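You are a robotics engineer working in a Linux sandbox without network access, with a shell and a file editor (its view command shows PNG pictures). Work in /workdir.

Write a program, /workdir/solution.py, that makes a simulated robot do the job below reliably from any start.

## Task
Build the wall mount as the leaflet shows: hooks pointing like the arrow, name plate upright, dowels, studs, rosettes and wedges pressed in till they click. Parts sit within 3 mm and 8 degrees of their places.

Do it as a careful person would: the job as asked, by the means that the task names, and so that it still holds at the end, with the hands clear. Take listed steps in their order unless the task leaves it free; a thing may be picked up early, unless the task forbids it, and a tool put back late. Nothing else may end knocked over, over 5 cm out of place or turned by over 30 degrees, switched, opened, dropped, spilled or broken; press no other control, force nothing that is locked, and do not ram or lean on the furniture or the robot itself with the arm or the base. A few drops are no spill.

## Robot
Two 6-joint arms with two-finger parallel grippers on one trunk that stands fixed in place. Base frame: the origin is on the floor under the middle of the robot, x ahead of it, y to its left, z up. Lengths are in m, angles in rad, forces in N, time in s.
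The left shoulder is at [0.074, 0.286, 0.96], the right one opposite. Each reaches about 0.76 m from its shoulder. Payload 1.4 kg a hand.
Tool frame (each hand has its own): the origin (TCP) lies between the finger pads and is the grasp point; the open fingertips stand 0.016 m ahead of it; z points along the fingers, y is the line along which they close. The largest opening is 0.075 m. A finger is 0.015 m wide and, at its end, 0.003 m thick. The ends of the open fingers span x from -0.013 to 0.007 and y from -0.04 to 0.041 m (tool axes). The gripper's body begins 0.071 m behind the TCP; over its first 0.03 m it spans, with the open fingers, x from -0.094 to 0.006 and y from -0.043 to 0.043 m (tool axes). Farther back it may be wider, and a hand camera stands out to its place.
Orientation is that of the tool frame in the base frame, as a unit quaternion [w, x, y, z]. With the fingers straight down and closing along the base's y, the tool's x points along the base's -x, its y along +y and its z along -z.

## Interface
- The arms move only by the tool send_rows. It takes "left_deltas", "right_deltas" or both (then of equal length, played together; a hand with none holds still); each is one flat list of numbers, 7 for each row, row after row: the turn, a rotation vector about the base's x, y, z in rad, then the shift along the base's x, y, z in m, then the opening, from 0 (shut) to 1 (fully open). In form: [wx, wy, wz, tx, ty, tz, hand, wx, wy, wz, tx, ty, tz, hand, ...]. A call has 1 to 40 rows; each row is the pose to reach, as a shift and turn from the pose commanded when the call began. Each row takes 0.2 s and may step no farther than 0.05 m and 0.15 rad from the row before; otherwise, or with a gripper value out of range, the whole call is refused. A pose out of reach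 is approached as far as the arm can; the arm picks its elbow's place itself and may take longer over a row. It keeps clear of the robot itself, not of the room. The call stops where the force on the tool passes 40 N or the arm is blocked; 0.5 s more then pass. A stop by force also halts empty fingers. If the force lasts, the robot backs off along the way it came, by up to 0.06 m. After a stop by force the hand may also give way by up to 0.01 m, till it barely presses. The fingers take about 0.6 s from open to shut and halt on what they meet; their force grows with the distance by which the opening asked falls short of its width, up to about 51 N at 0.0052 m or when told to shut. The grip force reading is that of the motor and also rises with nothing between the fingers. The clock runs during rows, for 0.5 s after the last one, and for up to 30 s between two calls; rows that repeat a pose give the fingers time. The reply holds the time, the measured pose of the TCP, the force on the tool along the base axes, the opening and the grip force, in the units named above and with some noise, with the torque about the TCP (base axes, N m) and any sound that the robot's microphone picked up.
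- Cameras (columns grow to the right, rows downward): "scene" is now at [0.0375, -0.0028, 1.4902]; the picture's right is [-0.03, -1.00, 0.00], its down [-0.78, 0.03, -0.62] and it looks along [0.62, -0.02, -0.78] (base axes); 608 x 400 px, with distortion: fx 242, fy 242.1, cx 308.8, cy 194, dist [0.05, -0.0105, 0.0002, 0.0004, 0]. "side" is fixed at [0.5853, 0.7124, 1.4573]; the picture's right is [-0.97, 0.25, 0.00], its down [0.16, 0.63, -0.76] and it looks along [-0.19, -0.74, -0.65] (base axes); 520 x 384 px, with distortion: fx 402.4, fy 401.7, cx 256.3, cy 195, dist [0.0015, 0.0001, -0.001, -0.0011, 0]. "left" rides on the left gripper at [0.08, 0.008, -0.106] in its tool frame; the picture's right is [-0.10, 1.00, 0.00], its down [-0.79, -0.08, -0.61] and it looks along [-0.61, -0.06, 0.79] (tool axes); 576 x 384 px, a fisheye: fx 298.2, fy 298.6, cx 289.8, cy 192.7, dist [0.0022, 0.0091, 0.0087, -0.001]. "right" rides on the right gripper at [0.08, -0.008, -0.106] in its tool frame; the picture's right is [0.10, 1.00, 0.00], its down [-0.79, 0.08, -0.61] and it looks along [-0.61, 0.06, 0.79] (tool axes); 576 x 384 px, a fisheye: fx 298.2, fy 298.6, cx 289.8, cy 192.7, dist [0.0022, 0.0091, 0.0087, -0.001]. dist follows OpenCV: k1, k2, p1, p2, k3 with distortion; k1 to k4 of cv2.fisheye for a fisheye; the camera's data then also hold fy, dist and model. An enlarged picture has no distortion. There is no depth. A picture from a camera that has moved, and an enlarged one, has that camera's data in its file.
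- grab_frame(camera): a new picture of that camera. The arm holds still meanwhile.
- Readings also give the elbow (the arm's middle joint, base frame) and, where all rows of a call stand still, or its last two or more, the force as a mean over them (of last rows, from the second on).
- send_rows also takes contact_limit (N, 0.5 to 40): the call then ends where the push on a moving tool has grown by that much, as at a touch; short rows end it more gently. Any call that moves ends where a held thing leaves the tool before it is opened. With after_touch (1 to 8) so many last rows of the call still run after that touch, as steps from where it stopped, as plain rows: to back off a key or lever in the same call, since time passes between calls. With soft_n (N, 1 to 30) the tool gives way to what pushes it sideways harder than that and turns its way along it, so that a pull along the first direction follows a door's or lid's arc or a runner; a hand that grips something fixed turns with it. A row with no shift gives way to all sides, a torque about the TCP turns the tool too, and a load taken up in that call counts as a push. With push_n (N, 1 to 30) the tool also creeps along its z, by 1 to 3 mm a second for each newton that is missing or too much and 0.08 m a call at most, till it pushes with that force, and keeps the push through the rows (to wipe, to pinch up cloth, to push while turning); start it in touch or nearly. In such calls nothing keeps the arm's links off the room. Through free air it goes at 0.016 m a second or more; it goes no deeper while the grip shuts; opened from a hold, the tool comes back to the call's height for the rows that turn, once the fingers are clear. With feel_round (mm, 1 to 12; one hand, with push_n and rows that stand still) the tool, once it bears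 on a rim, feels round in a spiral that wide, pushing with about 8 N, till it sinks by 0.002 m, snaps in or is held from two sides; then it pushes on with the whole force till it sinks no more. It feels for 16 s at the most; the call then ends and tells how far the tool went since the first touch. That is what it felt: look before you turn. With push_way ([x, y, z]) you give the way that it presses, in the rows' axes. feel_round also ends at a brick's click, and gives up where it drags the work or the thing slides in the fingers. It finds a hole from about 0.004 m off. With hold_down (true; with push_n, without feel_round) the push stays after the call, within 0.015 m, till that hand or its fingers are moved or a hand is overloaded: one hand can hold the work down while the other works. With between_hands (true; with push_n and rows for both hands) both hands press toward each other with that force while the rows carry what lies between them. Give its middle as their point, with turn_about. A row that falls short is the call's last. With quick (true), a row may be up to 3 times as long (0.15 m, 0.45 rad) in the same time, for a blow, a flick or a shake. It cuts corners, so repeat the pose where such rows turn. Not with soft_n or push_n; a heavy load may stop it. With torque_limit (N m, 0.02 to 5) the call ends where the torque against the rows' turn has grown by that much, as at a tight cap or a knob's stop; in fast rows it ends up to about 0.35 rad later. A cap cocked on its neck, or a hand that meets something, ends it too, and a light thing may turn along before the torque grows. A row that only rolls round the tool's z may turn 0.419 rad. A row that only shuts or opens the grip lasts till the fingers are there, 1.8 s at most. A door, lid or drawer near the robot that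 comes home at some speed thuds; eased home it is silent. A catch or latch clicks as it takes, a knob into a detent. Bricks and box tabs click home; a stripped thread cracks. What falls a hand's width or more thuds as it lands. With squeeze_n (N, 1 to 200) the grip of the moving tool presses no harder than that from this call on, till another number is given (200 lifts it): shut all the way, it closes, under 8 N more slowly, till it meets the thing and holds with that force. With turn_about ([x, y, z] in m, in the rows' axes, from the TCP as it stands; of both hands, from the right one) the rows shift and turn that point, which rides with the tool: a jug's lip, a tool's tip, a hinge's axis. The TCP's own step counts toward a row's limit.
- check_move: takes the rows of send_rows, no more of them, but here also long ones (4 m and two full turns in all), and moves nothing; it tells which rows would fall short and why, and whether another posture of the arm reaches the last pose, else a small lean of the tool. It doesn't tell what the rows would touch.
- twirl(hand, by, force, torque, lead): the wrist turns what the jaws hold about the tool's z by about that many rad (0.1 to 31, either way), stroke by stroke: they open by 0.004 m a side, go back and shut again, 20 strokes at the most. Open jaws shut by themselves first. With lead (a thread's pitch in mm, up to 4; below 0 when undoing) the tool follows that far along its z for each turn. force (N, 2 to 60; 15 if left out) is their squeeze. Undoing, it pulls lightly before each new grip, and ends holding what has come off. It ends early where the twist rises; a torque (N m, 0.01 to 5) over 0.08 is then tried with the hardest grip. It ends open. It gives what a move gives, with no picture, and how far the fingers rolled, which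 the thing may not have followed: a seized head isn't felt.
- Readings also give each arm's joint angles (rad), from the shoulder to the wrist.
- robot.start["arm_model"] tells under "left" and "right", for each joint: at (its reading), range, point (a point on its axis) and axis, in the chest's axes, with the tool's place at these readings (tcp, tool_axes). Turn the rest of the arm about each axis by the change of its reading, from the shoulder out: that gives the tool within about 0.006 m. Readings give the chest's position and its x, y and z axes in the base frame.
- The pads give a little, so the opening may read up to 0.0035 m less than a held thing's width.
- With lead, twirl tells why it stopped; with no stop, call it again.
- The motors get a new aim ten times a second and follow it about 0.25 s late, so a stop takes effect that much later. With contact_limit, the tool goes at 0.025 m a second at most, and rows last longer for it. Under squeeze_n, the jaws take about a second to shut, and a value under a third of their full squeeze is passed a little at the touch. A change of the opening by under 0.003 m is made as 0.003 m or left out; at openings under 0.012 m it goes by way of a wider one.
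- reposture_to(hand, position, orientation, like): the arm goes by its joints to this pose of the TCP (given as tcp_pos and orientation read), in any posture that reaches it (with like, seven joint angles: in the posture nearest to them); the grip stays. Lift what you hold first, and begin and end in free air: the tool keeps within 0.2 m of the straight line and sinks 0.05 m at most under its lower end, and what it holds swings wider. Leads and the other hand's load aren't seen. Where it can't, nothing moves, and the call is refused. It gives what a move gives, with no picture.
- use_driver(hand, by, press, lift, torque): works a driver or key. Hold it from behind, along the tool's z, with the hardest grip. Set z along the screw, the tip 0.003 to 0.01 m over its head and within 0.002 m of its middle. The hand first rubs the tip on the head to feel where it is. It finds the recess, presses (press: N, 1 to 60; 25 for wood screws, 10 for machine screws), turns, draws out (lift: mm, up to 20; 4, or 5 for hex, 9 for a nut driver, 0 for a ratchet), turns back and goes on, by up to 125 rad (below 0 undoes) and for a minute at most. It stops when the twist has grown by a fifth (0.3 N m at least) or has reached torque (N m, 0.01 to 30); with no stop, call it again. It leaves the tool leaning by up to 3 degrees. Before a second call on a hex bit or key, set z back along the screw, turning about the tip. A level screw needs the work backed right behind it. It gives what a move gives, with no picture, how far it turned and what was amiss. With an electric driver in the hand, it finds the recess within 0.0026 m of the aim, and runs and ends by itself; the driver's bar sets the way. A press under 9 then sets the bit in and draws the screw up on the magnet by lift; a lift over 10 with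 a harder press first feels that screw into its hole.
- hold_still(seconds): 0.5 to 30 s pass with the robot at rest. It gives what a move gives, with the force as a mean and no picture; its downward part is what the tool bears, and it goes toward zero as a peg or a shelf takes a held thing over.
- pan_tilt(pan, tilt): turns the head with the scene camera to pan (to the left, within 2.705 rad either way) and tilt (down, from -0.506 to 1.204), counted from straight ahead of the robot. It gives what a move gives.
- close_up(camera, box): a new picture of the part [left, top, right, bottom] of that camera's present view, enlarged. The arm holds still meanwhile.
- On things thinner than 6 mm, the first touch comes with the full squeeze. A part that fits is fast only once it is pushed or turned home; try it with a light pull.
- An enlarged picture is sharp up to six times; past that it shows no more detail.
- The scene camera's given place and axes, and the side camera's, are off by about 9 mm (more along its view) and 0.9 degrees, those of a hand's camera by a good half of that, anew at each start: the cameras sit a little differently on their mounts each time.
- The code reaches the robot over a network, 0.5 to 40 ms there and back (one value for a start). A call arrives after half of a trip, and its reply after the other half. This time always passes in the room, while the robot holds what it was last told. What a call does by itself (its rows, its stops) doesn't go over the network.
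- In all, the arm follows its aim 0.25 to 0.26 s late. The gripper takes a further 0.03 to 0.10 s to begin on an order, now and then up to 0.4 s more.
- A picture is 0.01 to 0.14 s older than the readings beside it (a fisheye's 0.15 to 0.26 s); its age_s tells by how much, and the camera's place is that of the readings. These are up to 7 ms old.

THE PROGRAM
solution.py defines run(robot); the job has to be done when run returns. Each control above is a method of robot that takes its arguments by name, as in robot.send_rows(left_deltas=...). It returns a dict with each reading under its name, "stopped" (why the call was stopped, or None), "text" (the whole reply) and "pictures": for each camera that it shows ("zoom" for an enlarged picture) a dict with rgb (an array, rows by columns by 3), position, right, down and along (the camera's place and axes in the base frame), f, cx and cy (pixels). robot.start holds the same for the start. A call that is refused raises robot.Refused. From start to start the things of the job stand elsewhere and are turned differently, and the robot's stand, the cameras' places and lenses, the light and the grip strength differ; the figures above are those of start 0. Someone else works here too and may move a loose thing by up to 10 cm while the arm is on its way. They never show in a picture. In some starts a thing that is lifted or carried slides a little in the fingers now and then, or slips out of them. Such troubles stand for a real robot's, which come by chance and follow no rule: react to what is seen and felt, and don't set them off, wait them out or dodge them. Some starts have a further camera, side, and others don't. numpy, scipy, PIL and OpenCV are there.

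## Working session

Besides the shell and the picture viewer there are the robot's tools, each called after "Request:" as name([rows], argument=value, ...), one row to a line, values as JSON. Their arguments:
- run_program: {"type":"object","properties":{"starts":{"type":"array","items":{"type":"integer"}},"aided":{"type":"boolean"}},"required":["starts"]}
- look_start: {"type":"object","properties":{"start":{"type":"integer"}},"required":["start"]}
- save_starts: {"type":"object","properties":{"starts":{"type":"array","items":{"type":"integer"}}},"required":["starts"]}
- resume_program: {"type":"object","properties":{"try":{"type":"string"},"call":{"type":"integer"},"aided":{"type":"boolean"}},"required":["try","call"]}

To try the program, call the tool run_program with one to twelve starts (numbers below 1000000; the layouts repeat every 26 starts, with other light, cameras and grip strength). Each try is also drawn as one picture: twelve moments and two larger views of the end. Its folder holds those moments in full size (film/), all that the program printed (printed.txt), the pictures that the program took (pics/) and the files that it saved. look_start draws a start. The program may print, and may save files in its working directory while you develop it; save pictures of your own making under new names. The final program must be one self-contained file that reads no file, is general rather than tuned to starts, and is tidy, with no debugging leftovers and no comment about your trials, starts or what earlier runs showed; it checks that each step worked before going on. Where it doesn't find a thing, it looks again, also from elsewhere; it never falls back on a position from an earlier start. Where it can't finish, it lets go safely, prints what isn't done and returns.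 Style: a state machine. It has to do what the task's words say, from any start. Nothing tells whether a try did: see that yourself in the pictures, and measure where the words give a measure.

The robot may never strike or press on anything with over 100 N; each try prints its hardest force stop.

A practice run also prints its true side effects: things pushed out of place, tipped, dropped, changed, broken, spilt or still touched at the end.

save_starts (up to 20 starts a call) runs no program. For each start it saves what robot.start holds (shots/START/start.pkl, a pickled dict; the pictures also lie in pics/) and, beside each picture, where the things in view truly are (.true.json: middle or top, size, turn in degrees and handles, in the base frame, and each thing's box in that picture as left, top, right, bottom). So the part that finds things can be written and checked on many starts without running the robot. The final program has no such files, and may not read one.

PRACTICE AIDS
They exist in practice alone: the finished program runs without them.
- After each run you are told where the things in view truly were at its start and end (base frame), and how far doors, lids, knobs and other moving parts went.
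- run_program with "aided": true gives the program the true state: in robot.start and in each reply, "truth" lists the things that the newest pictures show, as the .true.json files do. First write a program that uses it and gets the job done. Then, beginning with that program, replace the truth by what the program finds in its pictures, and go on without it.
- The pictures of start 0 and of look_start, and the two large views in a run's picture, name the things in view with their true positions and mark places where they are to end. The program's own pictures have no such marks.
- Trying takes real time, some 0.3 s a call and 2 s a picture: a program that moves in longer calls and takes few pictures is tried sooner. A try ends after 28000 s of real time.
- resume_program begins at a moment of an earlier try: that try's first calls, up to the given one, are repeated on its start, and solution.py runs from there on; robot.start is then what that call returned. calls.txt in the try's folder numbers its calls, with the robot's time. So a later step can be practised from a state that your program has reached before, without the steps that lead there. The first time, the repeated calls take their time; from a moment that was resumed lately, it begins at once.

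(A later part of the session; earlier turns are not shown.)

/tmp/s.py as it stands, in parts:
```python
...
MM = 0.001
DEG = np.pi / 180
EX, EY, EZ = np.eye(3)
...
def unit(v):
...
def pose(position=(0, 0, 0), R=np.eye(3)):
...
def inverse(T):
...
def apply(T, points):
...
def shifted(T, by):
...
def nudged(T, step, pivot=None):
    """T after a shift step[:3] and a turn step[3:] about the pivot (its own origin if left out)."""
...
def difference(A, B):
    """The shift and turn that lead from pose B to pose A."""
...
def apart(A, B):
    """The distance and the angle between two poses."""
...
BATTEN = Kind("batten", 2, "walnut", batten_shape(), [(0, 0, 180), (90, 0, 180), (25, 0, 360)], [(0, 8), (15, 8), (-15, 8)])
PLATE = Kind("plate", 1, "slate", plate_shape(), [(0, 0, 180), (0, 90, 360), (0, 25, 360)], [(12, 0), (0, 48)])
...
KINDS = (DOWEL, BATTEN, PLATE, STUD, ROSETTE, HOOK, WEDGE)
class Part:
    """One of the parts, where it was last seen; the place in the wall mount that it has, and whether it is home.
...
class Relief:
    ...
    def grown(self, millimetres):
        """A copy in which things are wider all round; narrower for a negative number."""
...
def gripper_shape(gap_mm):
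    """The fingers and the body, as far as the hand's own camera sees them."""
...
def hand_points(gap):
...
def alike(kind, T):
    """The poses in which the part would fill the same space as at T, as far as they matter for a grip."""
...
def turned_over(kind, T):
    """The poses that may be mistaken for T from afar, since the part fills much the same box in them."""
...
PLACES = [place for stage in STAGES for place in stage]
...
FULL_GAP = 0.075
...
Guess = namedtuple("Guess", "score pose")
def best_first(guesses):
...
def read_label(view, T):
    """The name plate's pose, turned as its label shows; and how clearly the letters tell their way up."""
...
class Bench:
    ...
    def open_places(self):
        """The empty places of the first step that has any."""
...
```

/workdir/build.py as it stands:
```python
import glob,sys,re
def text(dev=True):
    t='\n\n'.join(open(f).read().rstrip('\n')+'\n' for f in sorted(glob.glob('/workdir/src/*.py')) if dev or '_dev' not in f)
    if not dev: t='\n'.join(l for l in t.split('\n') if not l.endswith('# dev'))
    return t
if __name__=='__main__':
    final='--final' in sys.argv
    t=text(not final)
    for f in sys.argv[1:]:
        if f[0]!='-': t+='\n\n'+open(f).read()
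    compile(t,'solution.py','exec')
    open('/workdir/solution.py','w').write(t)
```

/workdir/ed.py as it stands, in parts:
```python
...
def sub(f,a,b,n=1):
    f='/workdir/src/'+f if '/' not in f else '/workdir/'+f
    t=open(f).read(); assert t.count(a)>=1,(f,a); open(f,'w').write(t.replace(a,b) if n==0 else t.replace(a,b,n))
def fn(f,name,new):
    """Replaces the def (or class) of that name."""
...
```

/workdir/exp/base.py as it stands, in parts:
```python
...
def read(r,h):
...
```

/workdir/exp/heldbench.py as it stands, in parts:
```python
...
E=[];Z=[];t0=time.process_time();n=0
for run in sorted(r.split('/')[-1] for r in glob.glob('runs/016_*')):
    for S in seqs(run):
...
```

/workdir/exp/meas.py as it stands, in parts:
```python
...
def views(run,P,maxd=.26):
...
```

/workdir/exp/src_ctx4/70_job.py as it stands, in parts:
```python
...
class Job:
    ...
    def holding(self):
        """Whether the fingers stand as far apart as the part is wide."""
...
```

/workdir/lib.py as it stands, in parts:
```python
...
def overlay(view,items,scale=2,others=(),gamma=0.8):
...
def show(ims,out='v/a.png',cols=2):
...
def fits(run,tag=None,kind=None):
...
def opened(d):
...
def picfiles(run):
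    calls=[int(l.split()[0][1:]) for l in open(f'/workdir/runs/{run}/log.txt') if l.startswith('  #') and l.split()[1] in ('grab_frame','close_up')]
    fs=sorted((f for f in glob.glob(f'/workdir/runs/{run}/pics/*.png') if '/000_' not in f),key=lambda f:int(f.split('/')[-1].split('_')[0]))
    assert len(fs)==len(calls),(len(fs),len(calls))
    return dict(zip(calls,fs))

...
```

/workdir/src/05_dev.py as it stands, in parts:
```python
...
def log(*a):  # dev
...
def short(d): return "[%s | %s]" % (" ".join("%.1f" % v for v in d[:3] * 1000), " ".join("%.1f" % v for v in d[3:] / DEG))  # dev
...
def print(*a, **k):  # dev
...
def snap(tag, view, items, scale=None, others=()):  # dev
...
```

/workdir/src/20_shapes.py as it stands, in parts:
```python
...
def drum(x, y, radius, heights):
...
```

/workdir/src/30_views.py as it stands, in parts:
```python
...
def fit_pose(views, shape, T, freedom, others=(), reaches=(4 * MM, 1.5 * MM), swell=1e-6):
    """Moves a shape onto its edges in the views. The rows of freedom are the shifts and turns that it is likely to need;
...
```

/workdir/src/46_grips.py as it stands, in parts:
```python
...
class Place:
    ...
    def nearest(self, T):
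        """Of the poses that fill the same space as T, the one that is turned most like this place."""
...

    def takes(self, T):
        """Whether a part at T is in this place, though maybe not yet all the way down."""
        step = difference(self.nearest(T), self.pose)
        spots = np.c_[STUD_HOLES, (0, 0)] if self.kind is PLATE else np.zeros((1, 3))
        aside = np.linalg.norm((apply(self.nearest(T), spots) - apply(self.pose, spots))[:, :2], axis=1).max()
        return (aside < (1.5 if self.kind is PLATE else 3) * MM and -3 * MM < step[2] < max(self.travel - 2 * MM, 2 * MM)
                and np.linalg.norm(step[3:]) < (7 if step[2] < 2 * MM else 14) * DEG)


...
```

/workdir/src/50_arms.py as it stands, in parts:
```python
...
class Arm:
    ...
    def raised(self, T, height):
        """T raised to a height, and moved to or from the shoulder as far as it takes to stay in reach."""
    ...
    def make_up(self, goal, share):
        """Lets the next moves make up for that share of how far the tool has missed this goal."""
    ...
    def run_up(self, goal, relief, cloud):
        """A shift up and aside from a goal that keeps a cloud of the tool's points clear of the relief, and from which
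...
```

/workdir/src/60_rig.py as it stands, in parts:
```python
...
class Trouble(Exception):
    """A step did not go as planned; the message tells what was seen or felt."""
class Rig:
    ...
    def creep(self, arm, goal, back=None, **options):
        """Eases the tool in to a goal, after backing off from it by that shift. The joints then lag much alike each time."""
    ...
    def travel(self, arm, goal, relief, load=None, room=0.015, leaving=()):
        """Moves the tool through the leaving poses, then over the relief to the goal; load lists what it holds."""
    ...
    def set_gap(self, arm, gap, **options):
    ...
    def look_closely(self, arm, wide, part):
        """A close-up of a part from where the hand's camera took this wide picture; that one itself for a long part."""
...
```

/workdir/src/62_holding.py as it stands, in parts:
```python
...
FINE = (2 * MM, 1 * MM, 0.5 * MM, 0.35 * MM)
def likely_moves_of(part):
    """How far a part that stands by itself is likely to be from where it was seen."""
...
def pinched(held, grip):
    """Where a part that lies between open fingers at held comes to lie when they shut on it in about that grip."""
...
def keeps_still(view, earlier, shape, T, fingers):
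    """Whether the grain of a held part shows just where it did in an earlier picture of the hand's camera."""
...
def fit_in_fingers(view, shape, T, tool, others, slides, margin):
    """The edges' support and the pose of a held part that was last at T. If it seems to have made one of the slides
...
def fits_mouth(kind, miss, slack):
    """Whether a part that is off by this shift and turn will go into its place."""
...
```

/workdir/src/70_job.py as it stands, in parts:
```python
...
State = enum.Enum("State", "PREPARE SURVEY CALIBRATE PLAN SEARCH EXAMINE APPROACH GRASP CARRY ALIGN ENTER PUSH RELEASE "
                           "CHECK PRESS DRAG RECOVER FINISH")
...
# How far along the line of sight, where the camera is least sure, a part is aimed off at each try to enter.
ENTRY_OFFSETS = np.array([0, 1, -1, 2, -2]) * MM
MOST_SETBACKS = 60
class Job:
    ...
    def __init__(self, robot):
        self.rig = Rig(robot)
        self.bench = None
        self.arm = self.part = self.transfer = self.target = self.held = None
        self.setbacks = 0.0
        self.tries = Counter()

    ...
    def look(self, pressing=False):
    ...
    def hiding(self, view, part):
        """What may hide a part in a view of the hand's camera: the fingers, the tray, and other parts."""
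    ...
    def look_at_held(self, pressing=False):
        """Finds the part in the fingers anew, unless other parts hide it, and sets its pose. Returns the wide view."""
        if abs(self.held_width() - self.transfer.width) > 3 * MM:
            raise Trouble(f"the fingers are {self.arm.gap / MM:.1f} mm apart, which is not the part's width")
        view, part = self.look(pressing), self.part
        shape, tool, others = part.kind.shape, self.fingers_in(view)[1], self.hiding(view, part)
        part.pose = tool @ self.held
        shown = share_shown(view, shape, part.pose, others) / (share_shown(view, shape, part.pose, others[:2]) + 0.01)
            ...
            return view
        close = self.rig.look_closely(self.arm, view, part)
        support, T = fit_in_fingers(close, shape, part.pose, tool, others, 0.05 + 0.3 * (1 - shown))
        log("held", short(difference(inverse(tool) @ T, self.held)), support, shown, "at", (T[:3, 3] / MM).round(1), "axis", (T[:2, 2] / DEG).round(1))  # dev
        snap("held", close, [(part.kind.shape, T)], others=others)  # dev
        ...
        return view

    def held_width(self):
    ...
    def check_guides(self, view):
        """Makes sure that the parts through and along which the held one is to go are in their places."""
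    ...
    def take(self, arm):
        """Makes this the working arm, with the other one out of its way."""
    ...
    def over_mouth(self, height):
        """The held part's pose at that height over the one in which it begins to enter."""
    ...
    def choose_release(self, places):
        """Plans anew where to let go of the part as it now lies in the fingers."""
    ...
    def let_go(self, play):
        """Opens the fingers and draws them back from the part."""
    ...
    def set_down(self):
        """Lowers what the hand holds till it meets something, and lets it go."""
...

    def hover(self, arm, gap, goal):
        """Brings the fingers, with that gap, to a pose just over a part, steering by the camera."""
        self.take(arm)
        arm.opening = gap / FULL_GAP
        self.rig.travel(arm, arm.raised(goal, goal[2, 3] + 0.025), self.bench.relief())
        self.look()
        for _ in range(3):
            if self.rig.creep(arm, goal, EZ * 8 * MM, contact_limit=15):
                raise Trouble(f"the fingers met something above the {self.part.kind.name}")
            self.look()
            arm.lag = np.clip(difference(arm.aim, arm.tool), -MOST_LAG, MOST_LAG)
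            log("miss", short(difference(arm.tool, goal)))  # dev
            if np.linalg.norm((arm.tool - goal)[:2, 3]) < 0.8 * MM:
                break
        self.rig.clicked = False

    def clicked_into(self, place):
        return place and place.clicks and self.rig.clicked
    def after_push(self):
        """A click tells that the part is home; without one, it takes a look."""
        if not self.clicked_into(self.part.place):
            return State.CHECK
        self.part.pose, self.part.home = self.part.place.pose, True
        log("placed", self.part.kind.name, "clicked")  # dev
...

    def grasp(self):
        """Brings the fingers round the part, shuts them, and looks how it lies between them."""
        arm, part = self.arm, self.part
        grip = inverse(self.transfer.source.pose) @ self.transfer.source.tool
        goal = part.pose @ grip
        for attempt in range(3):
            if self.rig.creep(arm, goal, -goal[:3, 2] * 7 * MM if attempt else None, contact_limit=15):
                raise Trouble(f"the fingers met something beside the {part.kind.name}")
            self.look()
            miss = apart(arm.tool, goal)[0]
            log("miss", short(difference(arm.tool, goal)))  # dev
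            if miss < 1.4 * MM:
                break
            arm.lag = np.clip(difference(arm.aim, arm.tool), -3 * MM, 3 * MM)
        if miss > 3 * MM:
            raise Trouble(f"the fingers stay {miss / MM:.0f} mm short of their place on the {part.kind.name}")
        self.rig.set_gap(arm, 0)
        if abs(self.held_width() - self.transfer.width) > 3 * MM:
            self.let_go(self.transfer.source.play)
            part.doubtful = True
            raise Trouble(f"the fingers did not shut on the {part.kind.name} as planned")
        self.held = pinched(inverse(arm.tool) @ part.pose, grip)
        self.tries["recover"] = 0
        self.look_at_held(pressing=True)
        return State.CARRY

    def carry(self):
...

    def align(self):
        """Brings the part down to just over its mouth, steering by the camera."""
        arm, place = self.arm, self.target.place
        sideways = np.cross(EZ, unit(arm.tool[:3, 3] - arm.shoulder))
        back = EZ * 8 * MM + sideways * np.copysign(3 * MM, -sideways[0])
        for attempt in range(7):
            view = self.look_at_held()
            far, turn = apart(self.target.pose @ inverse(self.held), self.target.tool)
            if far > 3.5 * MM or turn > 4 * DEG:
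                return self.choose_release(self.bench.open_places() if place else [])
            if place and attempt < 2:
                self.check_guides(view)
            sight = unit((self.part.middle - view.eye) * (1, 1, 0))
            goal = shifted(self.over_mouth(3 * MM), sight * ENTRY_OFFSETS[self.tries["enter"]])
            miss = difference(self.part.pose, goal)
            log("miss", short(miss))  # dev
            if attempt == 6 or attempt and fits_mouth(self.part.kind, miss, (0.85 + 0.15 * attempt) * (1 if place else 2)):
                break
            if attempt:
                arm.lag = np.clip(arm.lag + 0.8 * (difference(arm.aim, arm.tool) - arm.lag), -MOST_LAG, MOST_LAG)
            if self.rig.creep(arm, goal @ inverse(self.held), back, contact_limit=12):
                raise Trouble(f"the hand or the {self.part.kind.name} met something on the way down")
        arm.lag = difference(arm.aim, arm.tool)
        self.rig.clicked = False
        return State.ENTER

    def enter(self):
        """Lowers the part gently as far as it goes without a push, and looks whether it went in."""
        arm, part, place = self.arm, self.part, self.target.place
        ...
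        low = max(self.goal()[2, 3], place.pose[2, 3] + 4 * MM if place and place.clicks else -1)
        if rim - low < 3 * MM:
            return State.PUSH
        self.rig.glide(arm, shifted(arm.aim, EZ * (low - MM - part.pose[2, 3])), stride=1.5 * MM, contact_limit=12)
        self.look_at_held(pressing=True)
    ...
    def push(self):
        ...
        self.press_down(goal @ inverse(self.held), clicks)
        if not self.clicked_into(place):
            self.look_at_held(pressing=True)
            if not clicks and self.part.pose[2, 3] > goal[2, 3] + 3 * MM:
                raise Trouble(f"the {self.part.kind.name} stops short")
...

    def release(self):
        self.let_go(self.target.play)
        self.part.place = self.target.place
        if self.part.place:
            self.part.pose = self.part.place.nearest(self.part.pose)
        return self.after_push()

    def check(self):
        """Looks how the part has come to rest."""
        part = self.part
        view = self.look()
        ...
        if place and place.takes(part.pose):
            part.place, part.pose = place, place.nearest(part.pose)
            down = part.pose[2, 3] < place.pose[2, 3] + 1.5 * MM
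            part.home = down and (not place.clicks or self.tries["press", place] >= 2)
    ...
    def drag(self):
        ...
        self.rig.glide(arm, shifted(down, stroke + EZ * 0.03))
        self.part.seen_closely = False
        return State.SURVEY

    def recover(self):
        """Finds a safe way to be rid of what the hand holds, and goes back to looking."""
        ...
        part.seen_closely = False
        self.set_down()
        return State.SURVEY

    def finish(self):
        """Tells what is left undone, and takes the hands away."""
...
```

```bash
cd /workdir && cat > exp/ed8.py <<'EOF'
import sys; sys.path.insert(0,'/workdir')
from ed import *
J='src/70_job.py'
sub(J,'np.array([0, 1, -1, 2, -2]) * MM','np.array([0, 0, 1, -1, 0, 2, -2]) * MM')
sub(J,'self.arm = self.part = self.transfer = self.target = self.held = None','self.arm = self.part = self.transfer = self.target = self.held = self.in_hand = None')
sub(J,'''        close = self.rig.look_closely(self.arm, view, part)
        support, T = fit_in_fingers(close, shape, part.pose, tool, others, 0.05 + 0.3 * (1 - shown))
''','''        close, others[0] = self.rig.look_closely(self.arm, view, part), (gripper_shape(round(self.arm.gap / MM) + 0.8), tool)
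        still = self.in_hand and keeps_still(close, self.in_hand, shape, part.pose, others[0])
        slides = () if still else (2, 4, 6, 8, 11) + (-2, -4, -6) * pressing
        support, T = fit_in_fingers(close, shape, part.pose, tool, others, slides, 0.3 * (1 - shown))
        self.in_hand = close
''')
sub(J,'''log("held", short(difference(inverse(tool) @ T, self.held)), support, shown, "at",''','''log("held", short(difference(inverse(tool) @ T, self.held)), support, shown, "still" if still else "moved", "at",''')
fn(J,'hover','''    def hover(self, arm, gap, goal):
        """Brings the fingers, with that gap, to a pose just over a part, steering by the camera."""
        self.take(arm)
        arm.opening, self.rig.clicked = gap / FULL_GAP, False
        self.rig.travel(arm, arm.raised(goal, goal[2, 3] + 0.025), self.bench.relief())
        self.look()
        back = arm.run_up(goal, self.bench.relief().grown(2), hand_points(gap))
        for share in (0.8, 0.5, 0.5, 0.5):
            if self.rig.creep(arm, goal, back, contact_limit=15):
                raise Trouble(f"the fingers met something above the {self.part.kind.name}")
            self.look()
            arm.make_up(goal, share)
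            log("miss", short(difference(arm.tool, goal)))  # dev
            if np.linalg.norm((arm.tool - goal)[:2, 3]) < 0.9 * MM:
                break
''')
fn(J,'grasp','''    def grasp(self):
        """Brings the fingers round the part, shuts them, and keeps a picture of how it lies between them."""
        arm, part = self.arm, self.part
        grip = inverse(self.transfer.source.pose) @ self.transfer.source.tool
        goal = part.pose @ grip
        for attempt in range(3):
            if self.rig.creep(arm, goal, -goal[:3, 2] * 7 * MM if attempt else None, contact_limit=15):
                raise Trouble(f"the fingers met something beside the {part.kind.name}")
            view = self.look()
            miss = apart(arm.tool, goal)[0]
            log("miss", short(difference(arm.tool, goal)))  # dev
            if miss < 1.4 * MM:
                break
            arm.make_up(goal, 0.7)
        if miss > 3 * MM:
            raise Trouble(f"the fingers stay {miss / MM:.0f} mm short of their place on the {part.kind.name}")
        self.rig.set_gap(arm, 0)
        if abs(self.held_width() - self.transfer.width) > 3 * MM:
            self.let_go(self.transfer.source.play)
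            part.doubtful = True
            raise Trouble(f"the fingers did not shut on the {part.kind.name} as planned")
        self.held, self.in_hand = pinched(inverse(arm.tool) @ part.pose, grip), self.rig.look_closely(arm, view, part)
        snap("grasp", self.in_hand, [(part.kind.shape, arm.tool @ self.held)], others=self.hiding(view, part))  # dev
        self.tries["recover"] = 0
        return State.CARRY
''')
fn(J,'align','''    def align(self):
        """Brings the part down to just over its mouth, steering by the camera."""
        arm, part, place = self.arm, self.part, self.target.place
        height = (1.2 if place and not place.travel else 3) * MM
        relief, aimed = self.bench.relief(part).grown(2), None
        for attempt in range(8):
            view = self.look_at_held()
            far, turn = apart(self.target.pose @ inverse(self.held), self.target.tool)
            if far > 3.5 * MM or turn > 4 * DEG:
                return self.choose_release(self.bench.open_places() if place else [])
            if place and attempt < 2:
                self.check_guides(view)
            sight = unit((part.middle - view.eye) * (1, 1, 0))
            goal = shifted(self.over_mouth(height), sight * ENTRY_OFFSETS[self.tries["enter"]])
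            miss = difference(part.pose, goal)
            log("miss", short(miss))  # dev
            if attempt and fits_mouth(part.kind, miss, (0.85 + 0.15 * attempt) * (1 if place else 2)):
                arm.lag, self.rig.clicked = difference(arm.aim, arm.tool), False
                return State.ENTER
            if attempt:
                arm.make_up(aimed, 0.8 if attempt == 1 else 0.5)
            aimed = goal @ inverse(self.held)
            if not attempt:
                back = arm.run_up(aimed, relief, np.vstack([hand_points(arm.gap), apply(self.held, part.kind.shape.skin)]))
            if self.rig.creep(arm, aimed, back, contact_limit=12):
                raise Trouble(f"the hand or the {part.kind.name} met something on the way down")
        raise Trouble(f"the {part.kind.name} stays {np.linalg.norm(miss[:2]) / MM:.1f} mm off its aim")
''')
sub(J,'''        if rim - low < 3 * MM:
            return State.PUSH
''','''        if place and not place.travel and part.pose[2, 3] < rim + 2.5 * MM:
            return State.RELEASE
        if rim - low < 3 * MM:
            return State.PUSH
''')
sub(J,'''            if not clicks and self.part.pose[2, 3] > goal[2, 3] + 3 * MM:''','''            if place and not place.clicks and self.part.pose[2, 3] > goal[2, 3] + 3 * MM:''')
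fn(J,'release','''    def release(self):
        """Lets the part go. One that has gone in without a click is still to be pressed."""
        part, place = self.part, self.target.place
        self.let_go(self.target.play)
        if place:
            part.place, part.pose = place, place.holding(part.pose)
            return State.PRESS if place.clicks and not self.rig.clicked else self.after_push()
        part.pose = nudged(self.target.pose, difference(part.pose, self.target.pose) * (1, 1, 0, 0, 0, 1))
        return State.CHECK
''')
fn(J,'clicked_into','')
sub(J,'''        if not self.clicked_into(self.part.place):
            return State.CHECK
''','''        if not (self.part.place.clicks and self.rig.clicked):
            return State.CHECK
''')
sub(J,'''        if not self.clicked_into(place):
            self.look_at_held(pressing=True)
''','''        if not (clicks and self.rig.clicked):
            self.look_at_held(pressing=True)
''')
sub(J,'''            part.place, part.pose = place, place.nearest(part.pose)
            down =''','''            log("off by", short(difference(place.nearest(part.pose), place.pose)))  # dev
            part.place, part.pose = place, place.holding(part.pose)
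            down =''')
sub(J,'''        part.seen_closely = False
        self.set_down()
        return State.SURVEY
''','''        self.set_down()
        part.pose, part.seen_closely = self.transfer.source.pose, False
        return State.SURVEY
''')
G='src/46_grips.py'
sub(G,'''    def takes(self, T):''','''    def holding(self, T):
        """The pose of a part that is seen in this place at T; a flat one has play, and the others only their height."""
        if self.kind in (BATTEN, PLATE):
            return self.nearest(T)
        return shifted(self.pose, EZ * max(self.nearest(T)[2, 3] - self.pose[2, 3], 0))

    def takes(self, T):''')
EOF
python3 exp/ed8.py && cat ed.py && grep -n "^$" -A1 src/70_job.py | grep -c "^[0-9]*-$"; ls runs | tail -30; cat lg
```

```text
005_start11
006_start11
006_start19
007_start11
008_start11
009_start11
010_start19
011_start11
011_start19
012_start11
012_start15
012_start19
013_start14
013_start37
013_start41
013_start45
013_start7
014_start14
014_start37
014_start41
014_start45
014_start7
016_start26
016_start27
016_start28
016_start34
016_start40
016_start71
017_start28
017_start34
#!/bin/bash
# lg RUN [awk range]: the log without the call lines
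d=$(ls -d /workdir/runs/${1}* | tail -1); grep -v -E "^  #[0-9]+ (grab_frame|close_up)|^     lag|^look|^    [a-z]+ \[" $d/log.txt | { if [ -z "$A" ]; then grep -v -E "^  #[0-9]+ t.*gap [0-9./-]+$"; else cat; fi; } | awk "${2:-1}" | cut -c1-${W:-200}Traceback (most recent call last):
  File "/workdir/exp/ed8.py", line 15, in <module>
    fn(J,'hover','''    def hover(self, arm, gap, goal):
    ~~^^^^^^^^^^^^^^^^^^^^^^^^^^^^^^^^^^^^^^^^^^^^^^^^^^
            """Brings the fingers, with that gap, to a pose just over a part, steering by the camera."""
            ^^^^^^^^^^^^^^^^^^^^^^^^^^^^^^^^^^^^^^^^^^^^^^^^^^^^^^^^^^^^^^^^^^^^^^^^^^^^^^^^^^^^^^^^^^^^
    ...<12 lines>...
                    break
                    ^^^^^
    ''')
    ^^^^
  File "/workdir/ed.py", line 7, in fn
    f='/workdir/src/'+f;L=open(f).read().split('\n')
                          ~~~~^^^
FileNotFoundError: [Errno 2] No such file or directory: '/workdir/src/src/70_job.py'
```

```bash
cd /workdir && cat ed.py; git status 2>/dev/null | head -3; grep -n "in_hand" src/70_job.py; ls runs/017_start28 runs/017_start34
```

```text
import re
def sub(f,a,b,n=1):
    f='/workdir/src/'+f if '/' not in f else '/workdir/'+f
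    t=open(f).read(); assert t.count(a)>=1,(f,a); open(f,'w').write(t.replace(a,b) if n==0 else t.replace(a,b,n))
def fn(f,name,new):
    """Replaces the def (or class) of that name."""
    f='/workdir/src/'+f;L=open(f).read().split('\n')
    i=[k for k,l in enumerate(L) if re.match(r'\s*(def|class) %s\b'%name,l)];assert len(i)==1,(f,name,i);i=i[0]
    ind=len(L[i])-len(L[i].lstrip());j=i+1
    while j<len(L) and (not L[j].strip() or len(L[j])-len(L[j].lstrip())>ind): j+=1
    while not L[j-1].strip(): j-=1
    new=new.strip('\n').split('\n') if new.strip() else []
    if not new:
        while j<len(L) and not L[j].strip(): j+=1
    open(f,'w').write('\n'.join(L[:i]+new+L[j:]))
21:        self.arm = self.part = self.transfer = self.target = self.held = self.in_hand = None
86:        still = self.in_hand and keeps_still(close, self.in_hand, shape, part.pose, others[0])
89:        self.in_hand = close
runs/017_start28:
calls.txt
dbg
film
film.png
log.txt
pics
printed.txt
servo.pkl
solution.py

runs/017_start34:
calls.txt
dbg
film
film.png
log.txt
pics
printed.txt
servo.pkl
solution.py
```

```bash
cd /workdir && python3 - <<'EOF'
t=open('exp/ed8.py').read()
i=t.index("sub(J,'np.array([0, 1");j=t.index("fn(J,'hover'")
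t=t[:i]+t[j:]
t=t.replace("J='src/70_job.py'","J='70_job.py'").replace("G='src/46_grips.py'","G='46_grips.py'")
exec(t)
EOF
grep -n "clicked_into\|holding" src/*.py; cat > exp/refitbench.py <<'EOF'
from lib import *
import re,lib
def recorded(run):
    info={};c=0;s=None
    for l in open(f'runs/{run}/log.txt'):
        if l.startswith('  #'): c=int(l.split()[0][1:])
        if l.startswith('=='): s=l.split()[1]
        if l.startswith('refit '):
            v=[float(x) for x in re.sub(r'[\[\]|]',' ',l).split()[2:9]]
            info[c]=(s,np.r_[np.array(v[:3])*MM,np.array(v[3:6])*DEG],v[6])
    L=fits(run,'refit')
    for d in L: d.state,d.step,d.support=info[d.call]; d.start=nudged(d.T,np.r_[0,0,0,-d.step[3:]]);d.start[:3,3]-=d.step[:3]
    return L
if __name__=='__main__':
  for run in sorted(r.split('/')[-1] for r in glob.glob('runs/016_*')):
    for d in recorded(run):
        if d.support<0.56 or np.linalg.norm(d.step[:3])>4*MM: print(run[-2:],d.call,d.state,d.name,short(d.step),d.support,(d.T[:3,3]/MM).round(0),d.T[2,:3].round(1))
EOF
python3 build.py && ./py exp/refitbench.py
```

```text
src/46_grips.py:127:    def holding(self, T):
src/70_job.py:435:            part.place, part.pose = place, place.holding(part.pose)
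src/70_job.py:453:            part.place, part.pose = place, place.holding(part.pose)
26 463 APPROACH rosette [-0.7 1.9 -0.0 | -0.4 -0.7 0.0] 0.494 [-223. -202.  -11.] [0. 0. 1.]
26 466 APPROACH rosette [-0.2 -0.3 -0.3 | -0.4 -0.3 -0.0] 0.382 [-223. -202.  -11.] [0. 0. 1.]
26 479 CHECK rosette [1.9 -1.8 26.5 | -0.5 -179.9 0.3] 0.787 [-216. -223.   15.] [ 0. -0. -1.]
26 538 CHECK rosette [0.8 1.7 -0.6 | -0.7 0.4 2.1] 0.265 [-156.   -9.   13.] [-1. -0. -0.]
26 750 APPROACH hook [0.0 -0.0 0.2 | 0.2 -0.4 -0.3] 0.554 [ 54. 380.   1.] [ 0. -0.  1.]
26 769 CHECK hook [0.1 0.3 -0.2 | -0.0 0.2 0.3] 0.473 [-159.    1.    1.] [-0. -0.  1.]
26 807 CHECK hook [-0.2 0.3 1.2 | -0.2 -0.2 0.4] 0.556 [-38. -76.  20.] [0. 0. 1.]
27 527 CHECK hook [0.7 0.2 -1.7 | 0.0 -1.9 -1.1] 0.355 [ 45. -76.  19.] [0. 0. 1.]
27 577 APPROACH hook [-0.1 0.2 0.2 | 0.3 0.2 -0.2] 0.484 [-108.  219.   -0.] [-0. -0.  1.]
28 199 APPROACH dowel [0.1 -2.5 -0.7 | 0.8 1.4 -2.0] 0.478 [-112.  -68.    5.] [ 1. -0.  0.]
28 558 CHECK hook [-1.2 0.0 -0.7 | 0.1 -0.8 0.3] 0.493 [ 43. -76.  20.] [0. 0. 1.]
28 567 APPROACH hook [0.1 -0.3 -0.2 | -0.0 0.2 0.6] 0.474 [-189.  357.   -0.] [ 0. -0.  1.]
28 570 APPROACH hook [6.0 16.1 -0.2 | -0.0 -0.3 179.5] 0.532 [-189.  358.   -0.] [-0. -0.  1.]
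28 573 APPROACH hook [0.1 -0.8 -0.1 | -0.1 0.1 0.5] 0.454 [-189.  357.   -0.] [-0. -0.  1.]
28 576 APPROACH hook [0.1 -0.4 -0.2 | -0.3 -0.1 -0.5] 0.472 [-189.  357.   -1.] [0. 0. 1.]
28 615 APPROACH hook [0.2 0.1 0.4 | 0.1 -0.3 0.1] 0.489 [ 92. 403.   0.] [-0. -0.  1.]
28 678 CHECK hook [-0.2 -0.1 -1.2 | -0.2 -0.3 0.1] 0.473 [-36.  75.  20.] [-0. -0.  1.]
28 896 APPROACH wedge [0.8 -0.1 -0.8 | 0.1 0.3 -0.4] 0.403 [-108. -186.    3.] [0. 0. 1.]
34 80 APPROACH dowel [0.3 -0.0 -0.0 | -0.3 0.4 0.0] 0.182 [-131. -337.   -0.] [-0. -0.  1.]
34 84 CHECK dowel [-0.2 -0.4 -0.0 | -0.2 -0.1 -0.0] 0.099 [-124. -447.  -11.] [ 0. -0.  1.]
34 447 CHECK plate [-2.0 -2.5 0.2 | 0.4 -0.4 -0.3] 0.145 [ 4.  0. 17.] [0. 0. 1.]
34 456 CHECK plate [0.7 1.8 0.1 | 0.3 -0.1 -1.3] 0.281 [-14.   1.  37.] [-1.  0. -0.]
34 465 CHECK plate [0.8 1.6 0.1 | 0.7 -0.6 -1.4] 0.237 [-14.   0.  37.] [-1.   0.1 -0. ]
34 474 CHECK plate [1.6 0.7 -0.2 | -0.7 -0.2 -2.2] 0.138 [-13.  -1.  39.] [-0. -0.  1.]
34 483 CHECK plate [0.4 -0.5 0.1 | -0.0 -1.3 -2.2] 0.431 [-6. -1. 37.] [-1. -0. -0.]
34 601 CHECK hook [-0.5 -0.2 -1.1 | -0.2 -0.5 0.0] 0.523 [43. 76. 20.] [ 0. -0.  1.]
34 638 CHECK hook [0.2 0.4 0.4 | 0.0 0.6 0.3] 0.516 [ 45. -76.  19.] [-0.  0.  1.]
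34 938 CHECK wedge [-1.8 -0.4 -0.2 | -0.3 0.9 -0.9] 0.321 [28. 75. 29.] [-0. -0.  1.]
34 955 CHECK wedge [-0.3 -1.8 -1.0 | -2.3 -1.9 2.3] 0.181 [56. 61. 21.] [-0.9  0.1  0.4]
34 964 CHECK wedge [0.1 0.6 -0.0 | -0.0 -0.0 -0.2] 0.025 [ 52. -91.  33.] [-0. -0.  1.]
34 976 CHECK wedge [0.3 0.4 1.2 | -0.8 2.3 -1.1] 0.295 [ 41. -93.  43.] [-0.  1. -0.]
34 985 CHECK wedge [0.5 -1.1 -0.0 | -0.9 0.0 2.7] 0.15 [43. 57. 42.] [-1. -0. -0.]
34 994 CHECK wedge [-0.1 -0.5 -0.0 | -3.1 -0.2 -0.1] 0.211 [77. 54. 43.] [-0.2  1.  -0. ]
40 236 CHECK plate [0.5 -0.8 -2.6 | 0.2 0.5 0.3] 0.556 [-207.  -82.   -6.] [-0.5  0.   0.9]
71 538 APPROACH rosette [-0.2 0.3 0.1 | 0.2 -0.0 -0.0] 0.269 [-36. 336.   1.] [-0. -0.  1.]
71 595 CHECK rosette [2.0 -0.4 0.9 | -2.6 1.4 5.2] 0.181 [-156.  -12.   16.] [-1.   0.  -0.1]
71 748 CHECK hook [-1.0 -0.6 1.1 | -0.7 -1.7 -0.6] 0.549 [-37.  76.  21.] [ 0. -0.  1.]
71 908 CHECK wedge [0.1 -0.1 0.6 | -0.3 -0.4 0.1] 0.392 [ 29. -76.  22.] [-0. -0.  1.]
71 923 CHECK wedge [-0.2 -1.5 -1.7 | 0.9 -0.6 0.2] 0.495 [ 29. -78.  27.] [0. 0. 1.]
71 944 CHECK wedge [-0.6 0.6 -0.5 | -4.9 1.5 0.9] 0.191 [ 67. -89.  44.] [ 0.2  1.  -0. ]
71 953 CHECK wedge [-0.1 0.0 -0.1 | 0.5 -0.3 1.2] 0.182 [ 54. -90.  45.] [ 0.1  1.  -0.1]
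71 962 CHECK wedge [1.3 -3.0 0.1 | -0.1 -1.7 -6.2] 0.276 [ 68. -93.  43.] [ 0.1  1.  -0. ]
```

```bash
cd /workdir && cat > exp/t4.py <<'EOF'
from lib import *
from refitbench import recorded
ims=[]
for r,c in [(26,463),(26,538),(34,447),(71,538),(71,595),(34,938),(71,908),(34,80),(28,199),(27,527),(28,567),(28,896)]:
    d=opened([d for d in recorded('016_start%d'%r) if d.call==c][0])
    im=overlay(d.view,[(d.shape,d.T)],1,d.hid);im=cv2.resize(im,(384,256),interpolation=cv2.INTER_AREA);cv2.putText(im,'%d #%d'%(r,c),(3,14),0,.5,(255,255,0),1);ims.append(im)
show(ims,cols=4) if 'cols' in show.__code__.co_varnames else show(ims)
EOF
PYTHONPATH=exp ./py exp/t4.py || cat py
```

```text
#!/bin/bash
cd /workdir; OMP_NUM_THREADS=1 OPENBLAS_NUM_THREADS=1 PYTHONPATH=/workdir:/workdir/exp:$PYTHONPATH exec python3 "$@"Traceback (most recent call last):
  File "/workdir/exp/t4.py", line 1, in <module>
    from lib import *
  File "/workdir/lib.py", line 2, in <module>
    for _f in sorted(_g.glob('/workdir/src/*.py')): exec(compile(open(_f).read(),_f,'exec'))
                                                    ~~~~^^^^^^^^^^^^^^^^^^^^^^^^^^^^^^^^^^^^
  File "/workdir/src/00_head.py", line 8, in <module>
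    import cv2
ModuleNotFoundError: No module named 'cv2'
```

```bash
cd /workdir && ./py exp/t4.py; grep -n "def show" -A2 lib.py | cut -c1-200
```

```text
15:def show(ims,out='v/a.png',cols=2):
16-    h=max(i.shape[0] for i in ims);w=max(i.shape[1] for i in ims);M=np.zeros((h*((len(ims)+cols-1)//cols),w*cols,3),'u1')
17-    for k,i in enumerate(ims): M[(k//cols)*h:(k//cols)*h+i.shape[0],(k%cols)*w:(k%cols)*w+i.shape[1]]=i if i.ndim==3 else i[...,None]
```

View /workdir/v/a.png

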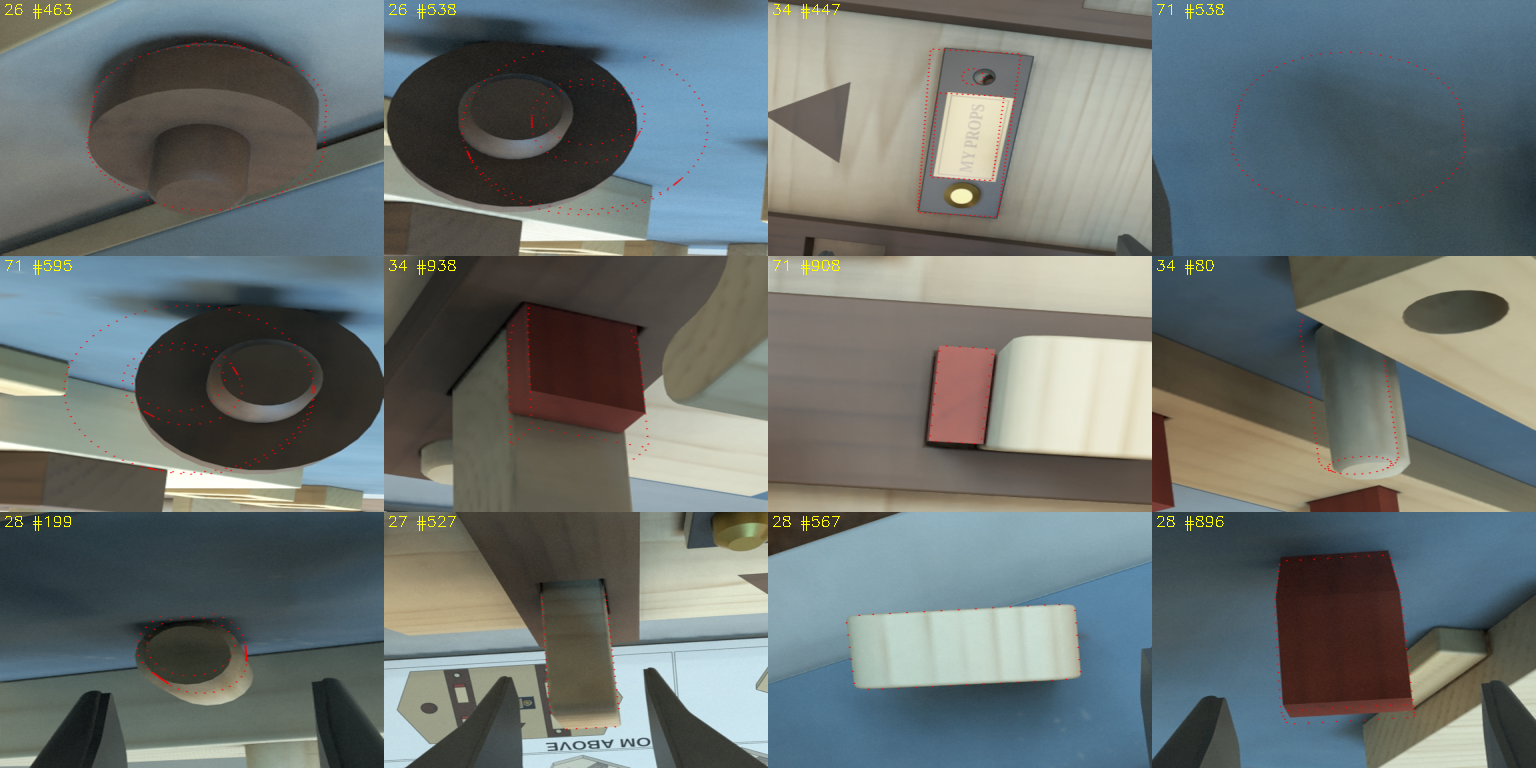

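```bash
cd /workdir && grep -n "def drum" -A6 src/20_shapes.py; cat > exp/ed9.py <<'EOF'
import sys; sys.path.insert(0,'/workdir')
from ed import *
H='62_holding.py'
fn(H,'fit_at_rest','''def rival_poses(part, T):
    """Other poses in which a part may be that seems to be at T, each with a toll on its support."""
    place = part.place
    if place and part.kind not in (BATTEN, PLATE):
        return [(0.03 if up or place.clicks else -0.1, shifted(place.pose, EZ * up)) for up in np.arange(0, place.travel, 3 * MM)]
    near, far = drum(0, 0, 4 * MM, [0])[::3], drum(0, 0, 9 * MM, [0])[::2]
    rivals = [(0.05, shifted(T, by)) for by in (*near, *far)]
    rivals += [(0.05, nudged(T, np.r_[0, 0, 0, 0, 0, turn * DEG], apply(T, part.kind.shape.middle))) for turn in (-7, 7)]
    if not place:
        rivals += [(0.15 if part.seen_closely else 0.06, shifted(U, by)) for U in turned_over(part.kind, T) for by in (0, *near)]
    return rivals


def fit_at_rest(part, close, others, earlier):
    """The edges' support and the pose of a part that stands by itself, by a close-up and by earlier views."""
    kind, moves = part.kind, likely_moves_of(part)

    def fit(views, T, freedom, reaches, toll):
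        T, weights = fit_pose(views, kind.shape, T, freedom, others, reaches)
        return Guess(weights.sum() / (len(weights) + 3) - toll, T)

    def finish(T, toll):
        T = fit([*earlier, close], T, moves, FINE[1:3], toll).pose
        return fit([close], T, moves * 0.1, FINE[2:3], toll)

    best = finish(fit([close], part.pose, moves, (5 * MM, 2 * MM), 0).pose, 0)
    if best.score < 0.7 or not part.seen_closely:
        rough = [(fit([close], T, moves, (3 * MM, 1.5 * MM), toll), toll) for toll, T in rival_poses(part, part.pose)]
        rough.sort(key=lambda entry: -entry[0].score)
        best = best_first([best] + [finish(guess.pose, toll) for guess, toll in rough[:4]])[0]
    if kind is PLATE and abs(best.pose[2, 2]) > 0.7 and not earlier:
        T, clear = read_label(close, best.pose)
        log("label", clear, apart(T, best.pose)[1])  # dev
        best = Guess(best.score, T) if clear > 0.08 else best
    return best
''')
EOF
python3 exp/ed9.py; cat > exp/refit2.py <<'EOF'
from lib import *
import lib
from refitbench import recorded
lib.log=lambda *a:None
t0=time.process_time();n=0;ims=[]
for run in sorted(r.split('/')[-1] for r in glob.glob('runs/%s_*'%sys.argv[1])):
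    prev=None
    for d in recorded(run):
        opened(d);kind=next(k for k in KINDS if k.name==d.name);d.view.faint=0.07 if d.shape.size<=0.1 else .15
        part=Part(kind,d.start);second=d.state=='APPROACH' and prev and prev.state=='APPROACH' and d.call-prev.call<=3
        part.seen_closely=bool(second) or d.state=='CHECK' and prev and prev.name==d.name and prev.support>.45
        if d.state=='CHECK': part.place=next((p for p in PLACES if p.kind is kind and apart(p.nearest(d.start),p.pose)[0]<14*MM and apart(p.nearest(d.start),p.pose)[1]<.3),None)
        s,T=fit_at_rest(part,d.view,d.hid,[]);n+=1;prev=d
        e=difference(alike(kind,T),d.T);e=e[np.linalg.norm(e[:,3:],axis=1).argmin()]
        if np.linalg.norm(e[:3])>1*MM or np.linalg.norm(e[3:])>4*DEG or s<.45:
            print(run[-2:],d.call,d.state,d.name,'P' if part.place else '','old %.2f new %.2f'%(d.support,s),short(e),(T[:3,3]/MM).round(1),T[2,:3].round(1))
            im=cv2.resize(overlay(d.view,[(d.shape,T)],1,d.hid),(300,200),interpolation=cv2.INTER_AREA);cv2.putText(im,'%s #%d %.2f'%(run[-2:],d.call,s),(3,14),0,.5,(255,255,0),1);ims.append(im)
print(n,(time.process_time()-t0)/n);show(ims[:30],cols=5)
EOF
./py exp/refit2.py 016
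```

```text
189:def drum(x, y, radius, heights):
190-    angles = np.arange(16) * np.pi / 8
191-    return np.array([(x + radius * np.cos(a), y + radius * np.sin(a), z) for a in angles for z in heights])
26 110 APPROACH dowel  old 0.62 new 0.69 [-0.8 -0.7 0.1 | -0.0 -0.0 0.0] [-194.4  -48.9    0.7] [-0.  0.  1.]
26 463 APPROACH rosette  old 0.49 new 0.71 [3.0 -3.1 26.4 | -68.6 -165.6 0.4] [-219.8 -205.    15.4] [-0. -0. -1.]
26 466 APPROACH rosette  old 0.38 new 0.60 [3.5 -2.6 26.7 | -108.8 -141.9 0.3] [-219.5 -204.9   15.3] [ 0.  0. -1.]
26 538 CHECK rosette  old 0.27 new 0.81 [5.4 -6.0 0.5 | 0.5 0.2 -2.9] [-150.4  -15.5   13.8] [-1. -0. -0.]
26 807 CHECK hook P old 0.56 new 0.57 [3.4 1.1 -2.4 | 0.6 -1.6 -0.1] [-34.5 -74.9  17.4] [0. 0. 1.]
26 883 APPROACH wedge  old 0.68 new 0.66 [1.3 0.1 -0.1 | 0.1 -1.6 0.1] [ -74.5 -378.     0.3] [ 0. -0.  1.]
26 955 APPROACH wedge  old 0.63 new 0.59 [1.1 0.0 -0.4 | 0.0 -0.9 -0.0] [  -4.7 -378.1    0.4] [ 0. -0.  1.]
26 1014 CHECK wedge P old 0.69 new 0.76 [0.2 2.3 -4.0 | 0.4 -1.2 -1.0] [ 28.5 -74.9  21.6] [0. 0. 1.]
27 527 CHECK hook P old 0.35 new 0.38 [0.9 0.5 -0.2 | -0.1 -0.2 2.4] [ 46.3 -75.6  18.8] [0. 0. 1.]
27 749 CHECK wedge P old 0.67 new 0.68 [0.1 1.1 8.5 | -0.1 -0.6 -0.0] [ 28.8 -74.6  29.3] [-0. -0.  1.]
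28 47 APPROACH dowel  old 0.69 new 0.70 [1.1 0.4 -0.2 | 0.5 -1.4 0.0] [ 142.1 -252.4  -11.3] [ 0. -0.  1.]
28 86 APPROACH dowel  old 0.82 new 0.82 [0.5 -1.1 -0.1 | -0.2 -0.1 0.0] [-170.5 -361.     0.2] [ 0. -0.  1.]
28 199 APPROACH dowel  old 0.48 new 0.54 [2.0 -0.8 0.9 | 0.2 0.3 1.6] [-110.   -68.7    6.1] [1. 0. 0.]
28 558 CHECK hook P old 0.49 new 0.64 [-0.4 -0.0 9.2 | -0.0 0.6 0.5] [ 42.7 -76.1  29.1] [0. 0. 1.]
28 570 APPROACH hook  old 0.53 new 0.40 [-0.1 -0.0 0.2 | 0.1 -0.2 0.5] [-188.9  357.9   -0.1] [-0.  0.  1.]
28 678 CHECK hook P old 0.47 new 0.64 [0.1 0.1 6.6 | 0.1 -0.6 -0.4] [-35.9  74.6  26.5] [ 0. -0.  1.]
28 896 APPROACH wedge  old 0.40 new 0.55 [-2.0 0.3 0.3 | -0.7 -2.2 -0.5] [-109.9 -185.5    3.6] [ 0.1 -0.   1. ]
28 924 CHECK wedge P old 0.62 new 0.84 [-0.1 0.3 -4.6 | 1.1 0.2 -0.2] [28.5 75.2 18.9] [ 0. -0.  1.]
34 80 APPROACH dowel  old 0.18 new 0.71 [4.4 -0.5 -0.1 | 0.1 -0.3 0.0] [-126.3 -337.5   -0.1] [ 0. -0.  1.]
34 84 CHECK dowel  old 0.10 new 0.10 [-0.0 -0.0 0.0 | -0.0 0.1 -0.0] [-124.1 -447.3  -11. ] [ 0. -0.  1.]
34 162 APPROACH dowel  old 0.65 new 0.70 [0.6 0.4 0.9 | -0.3 0.3 0.0] [ 104.7 -244.7    0.9] [-0. -0.  1.]
34 282 APPROACH plate  old 0.67 new 0.67 [1.1 -2.2 -0.8 | -0.2 -0.1 -0.1] [-22.9 241.2  -0.7] [-0. -0.  1.]
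34 447 CHECK plate P old 0.14 new 0.63 [-2.2 0.1 1.0 | 2.1 -1.4 -3.0] [ 2.   0.6 18.2] [0. 0. 1.]
34 456 CHECK plate  old 0.28 new 0.44 [-8.5 -8.1 -0.1 | -0.4 0.6 -0.6] [-22.6  -7.5  36.8] [-1.  0. -0.]
34 465 CHECK plate  old 0.24 new 0.43 [-8.6 -8.2 -0.1 | -0.7 0.9 -0.7] [-22.6  -7.8  36.9] [-1.  0. -0.]
34 474 CHECK plate  old 0.14 new 0.16 [6.3 -5.6 0.4 | 1.5 -0.0 1.9] [-6.3 -6.4 39.5] [-0.  0.  1.]
34 483 CHECK plate  old 0.43 new 0.43 [-0.0 0.0 0.0 | 0.0 0.0 0.0] [-5.5 -1.1 37. ] [-1. -0. -0.]
34 638 CHECK hook P old 0.52 new 0.58 [-1.2 -0.0 -0.0 | -0.0 -0.5 -0.4] [ 43.5 -75.5  19.4] [-0.  0.  1.]
34 856 CHECK wedge P old 0.59 new 0.68 [-1.6 1.2 -1.3 | -1.0 -2.0 1.7] [ 27.3 -73.8  21.8] [0. 0. 1.]
34 938 CHECK wedge P old 0.32 new 0.68 [-0.5 -0.4 -8.1 | 0.0 -0.9 -0.7] [27.3 74.4 21.4] [ 0. -0.  1.]
34 955 CHECK wedge  old 0.18 new 0.28 [-3.9 -1.1 0.4 | -1.0 0.4 -1.7] [52.  60.  21.4] [-0.9  0.   0.4]
34 964 CHECK wedge  old 0.03 new 0.06 [1.9 4.7 36.0 | -179.9 0.6 0.0] [ 53.6 -86.6  69. ] [ 0. -0. -1.]
34 976 CHECK wedge  old 0.29 new 0.30 [0.1 0.1 -0.1 | -0.1 0.0 -0.1] [ 41.4 -92.6  42.9] [-0.1  1.  -0. ]
34 985 CHECK wedge  old 0.15 new 0.32 [-1.3 -9.8 0.0 | -1.1 -0.0 -1.1] [41.6 47.3 42.4] [-1. -0. -0.]
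34 994 CHECK wedge  old 0.21 new 0.22 [-0.0 -0.1 0.0 | -0.3 0.0 -0.0] [77.3 54.1 42.7] [-0.1  1.  -0. ]
71 282 APPROACH plate  old 0.76 new 0.81 [-0.0 1.0 -0.7 | 0.3 -0.0 -0.1] [-195.8  -10.5   -0.8] [-0.  0.  1.]
71 538 APPROACH rosette  old 0.27 new 0.25 [6.8 -7.4 -0.1 | -0.2 -0.1 -0.0] [-29.4 328.1   1.1] [-0. -0.  1.]
71 595 CHECK rosette  old 0.18 new 0.82 [-8.0 4.4 -1.5 | 2.6 -1.4 -5.9] [-164.1   -7.5   14.1] [-1. -0. -0.]
71 748 CHECK hook P old 0.55 new 0.70 [0.5 0.0 -2.6 | 0.4 1.3 0.7] [-36.5  75.5  17.9] [-0.  0.  1.]
71 774 APPROACH hook  old 0.59 new 0.56 [0.8 -1.3 -0.6 | 0.1 -0.1 0.4] [ 63.7 390.5   0.1] [-0.  0.  1.]
71 908 CHECK wedge P old 0.39 new 0.71 [-0.1 0.6 9.4 | 1.0 -0.2 -0.0] [ 28.7 -75.3  31.3] [-0.  0.  1.]
71 911 CHECK wedge P old 0.62 new 0.70 [-0.3 0.9 2.4 | 0.4 0.3 -0.0] [ 28.7 -75.3  31.5] [-0.  0.  1.]
71 923 CHECK wedge P old 0.49 new 0.60 [0.2 3.1 -6.7 | -0.7 0.7 0.1] [ 29.  -74.7  20.7] [0. 0. 1.]
71 944 CHECK wedge  old 0.19 new 0.23 [-9.0 -0.7 -0.3 | 0.6 -0.6 -1.5] [ 57.8 -90.2  43.5] [ 0.2  1.  -0. ]
71 953 CHECK wedge  old 0.18 new 0.25 [1.1 -3.6 -2.3 | 3.2 8.6 -0.8] [ 55.2 -93.6  42.5] [-0.1 -1.   0.1]
71 962 CHECK wedge  old 0.28 new 0.27 [-0.0 -0.2 0.1 | 0.5 -0.2 0.0] [ 67.8 -93.5  43. ] [ 0.1  1.  -0. ]
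350 0.15996587866857143
```

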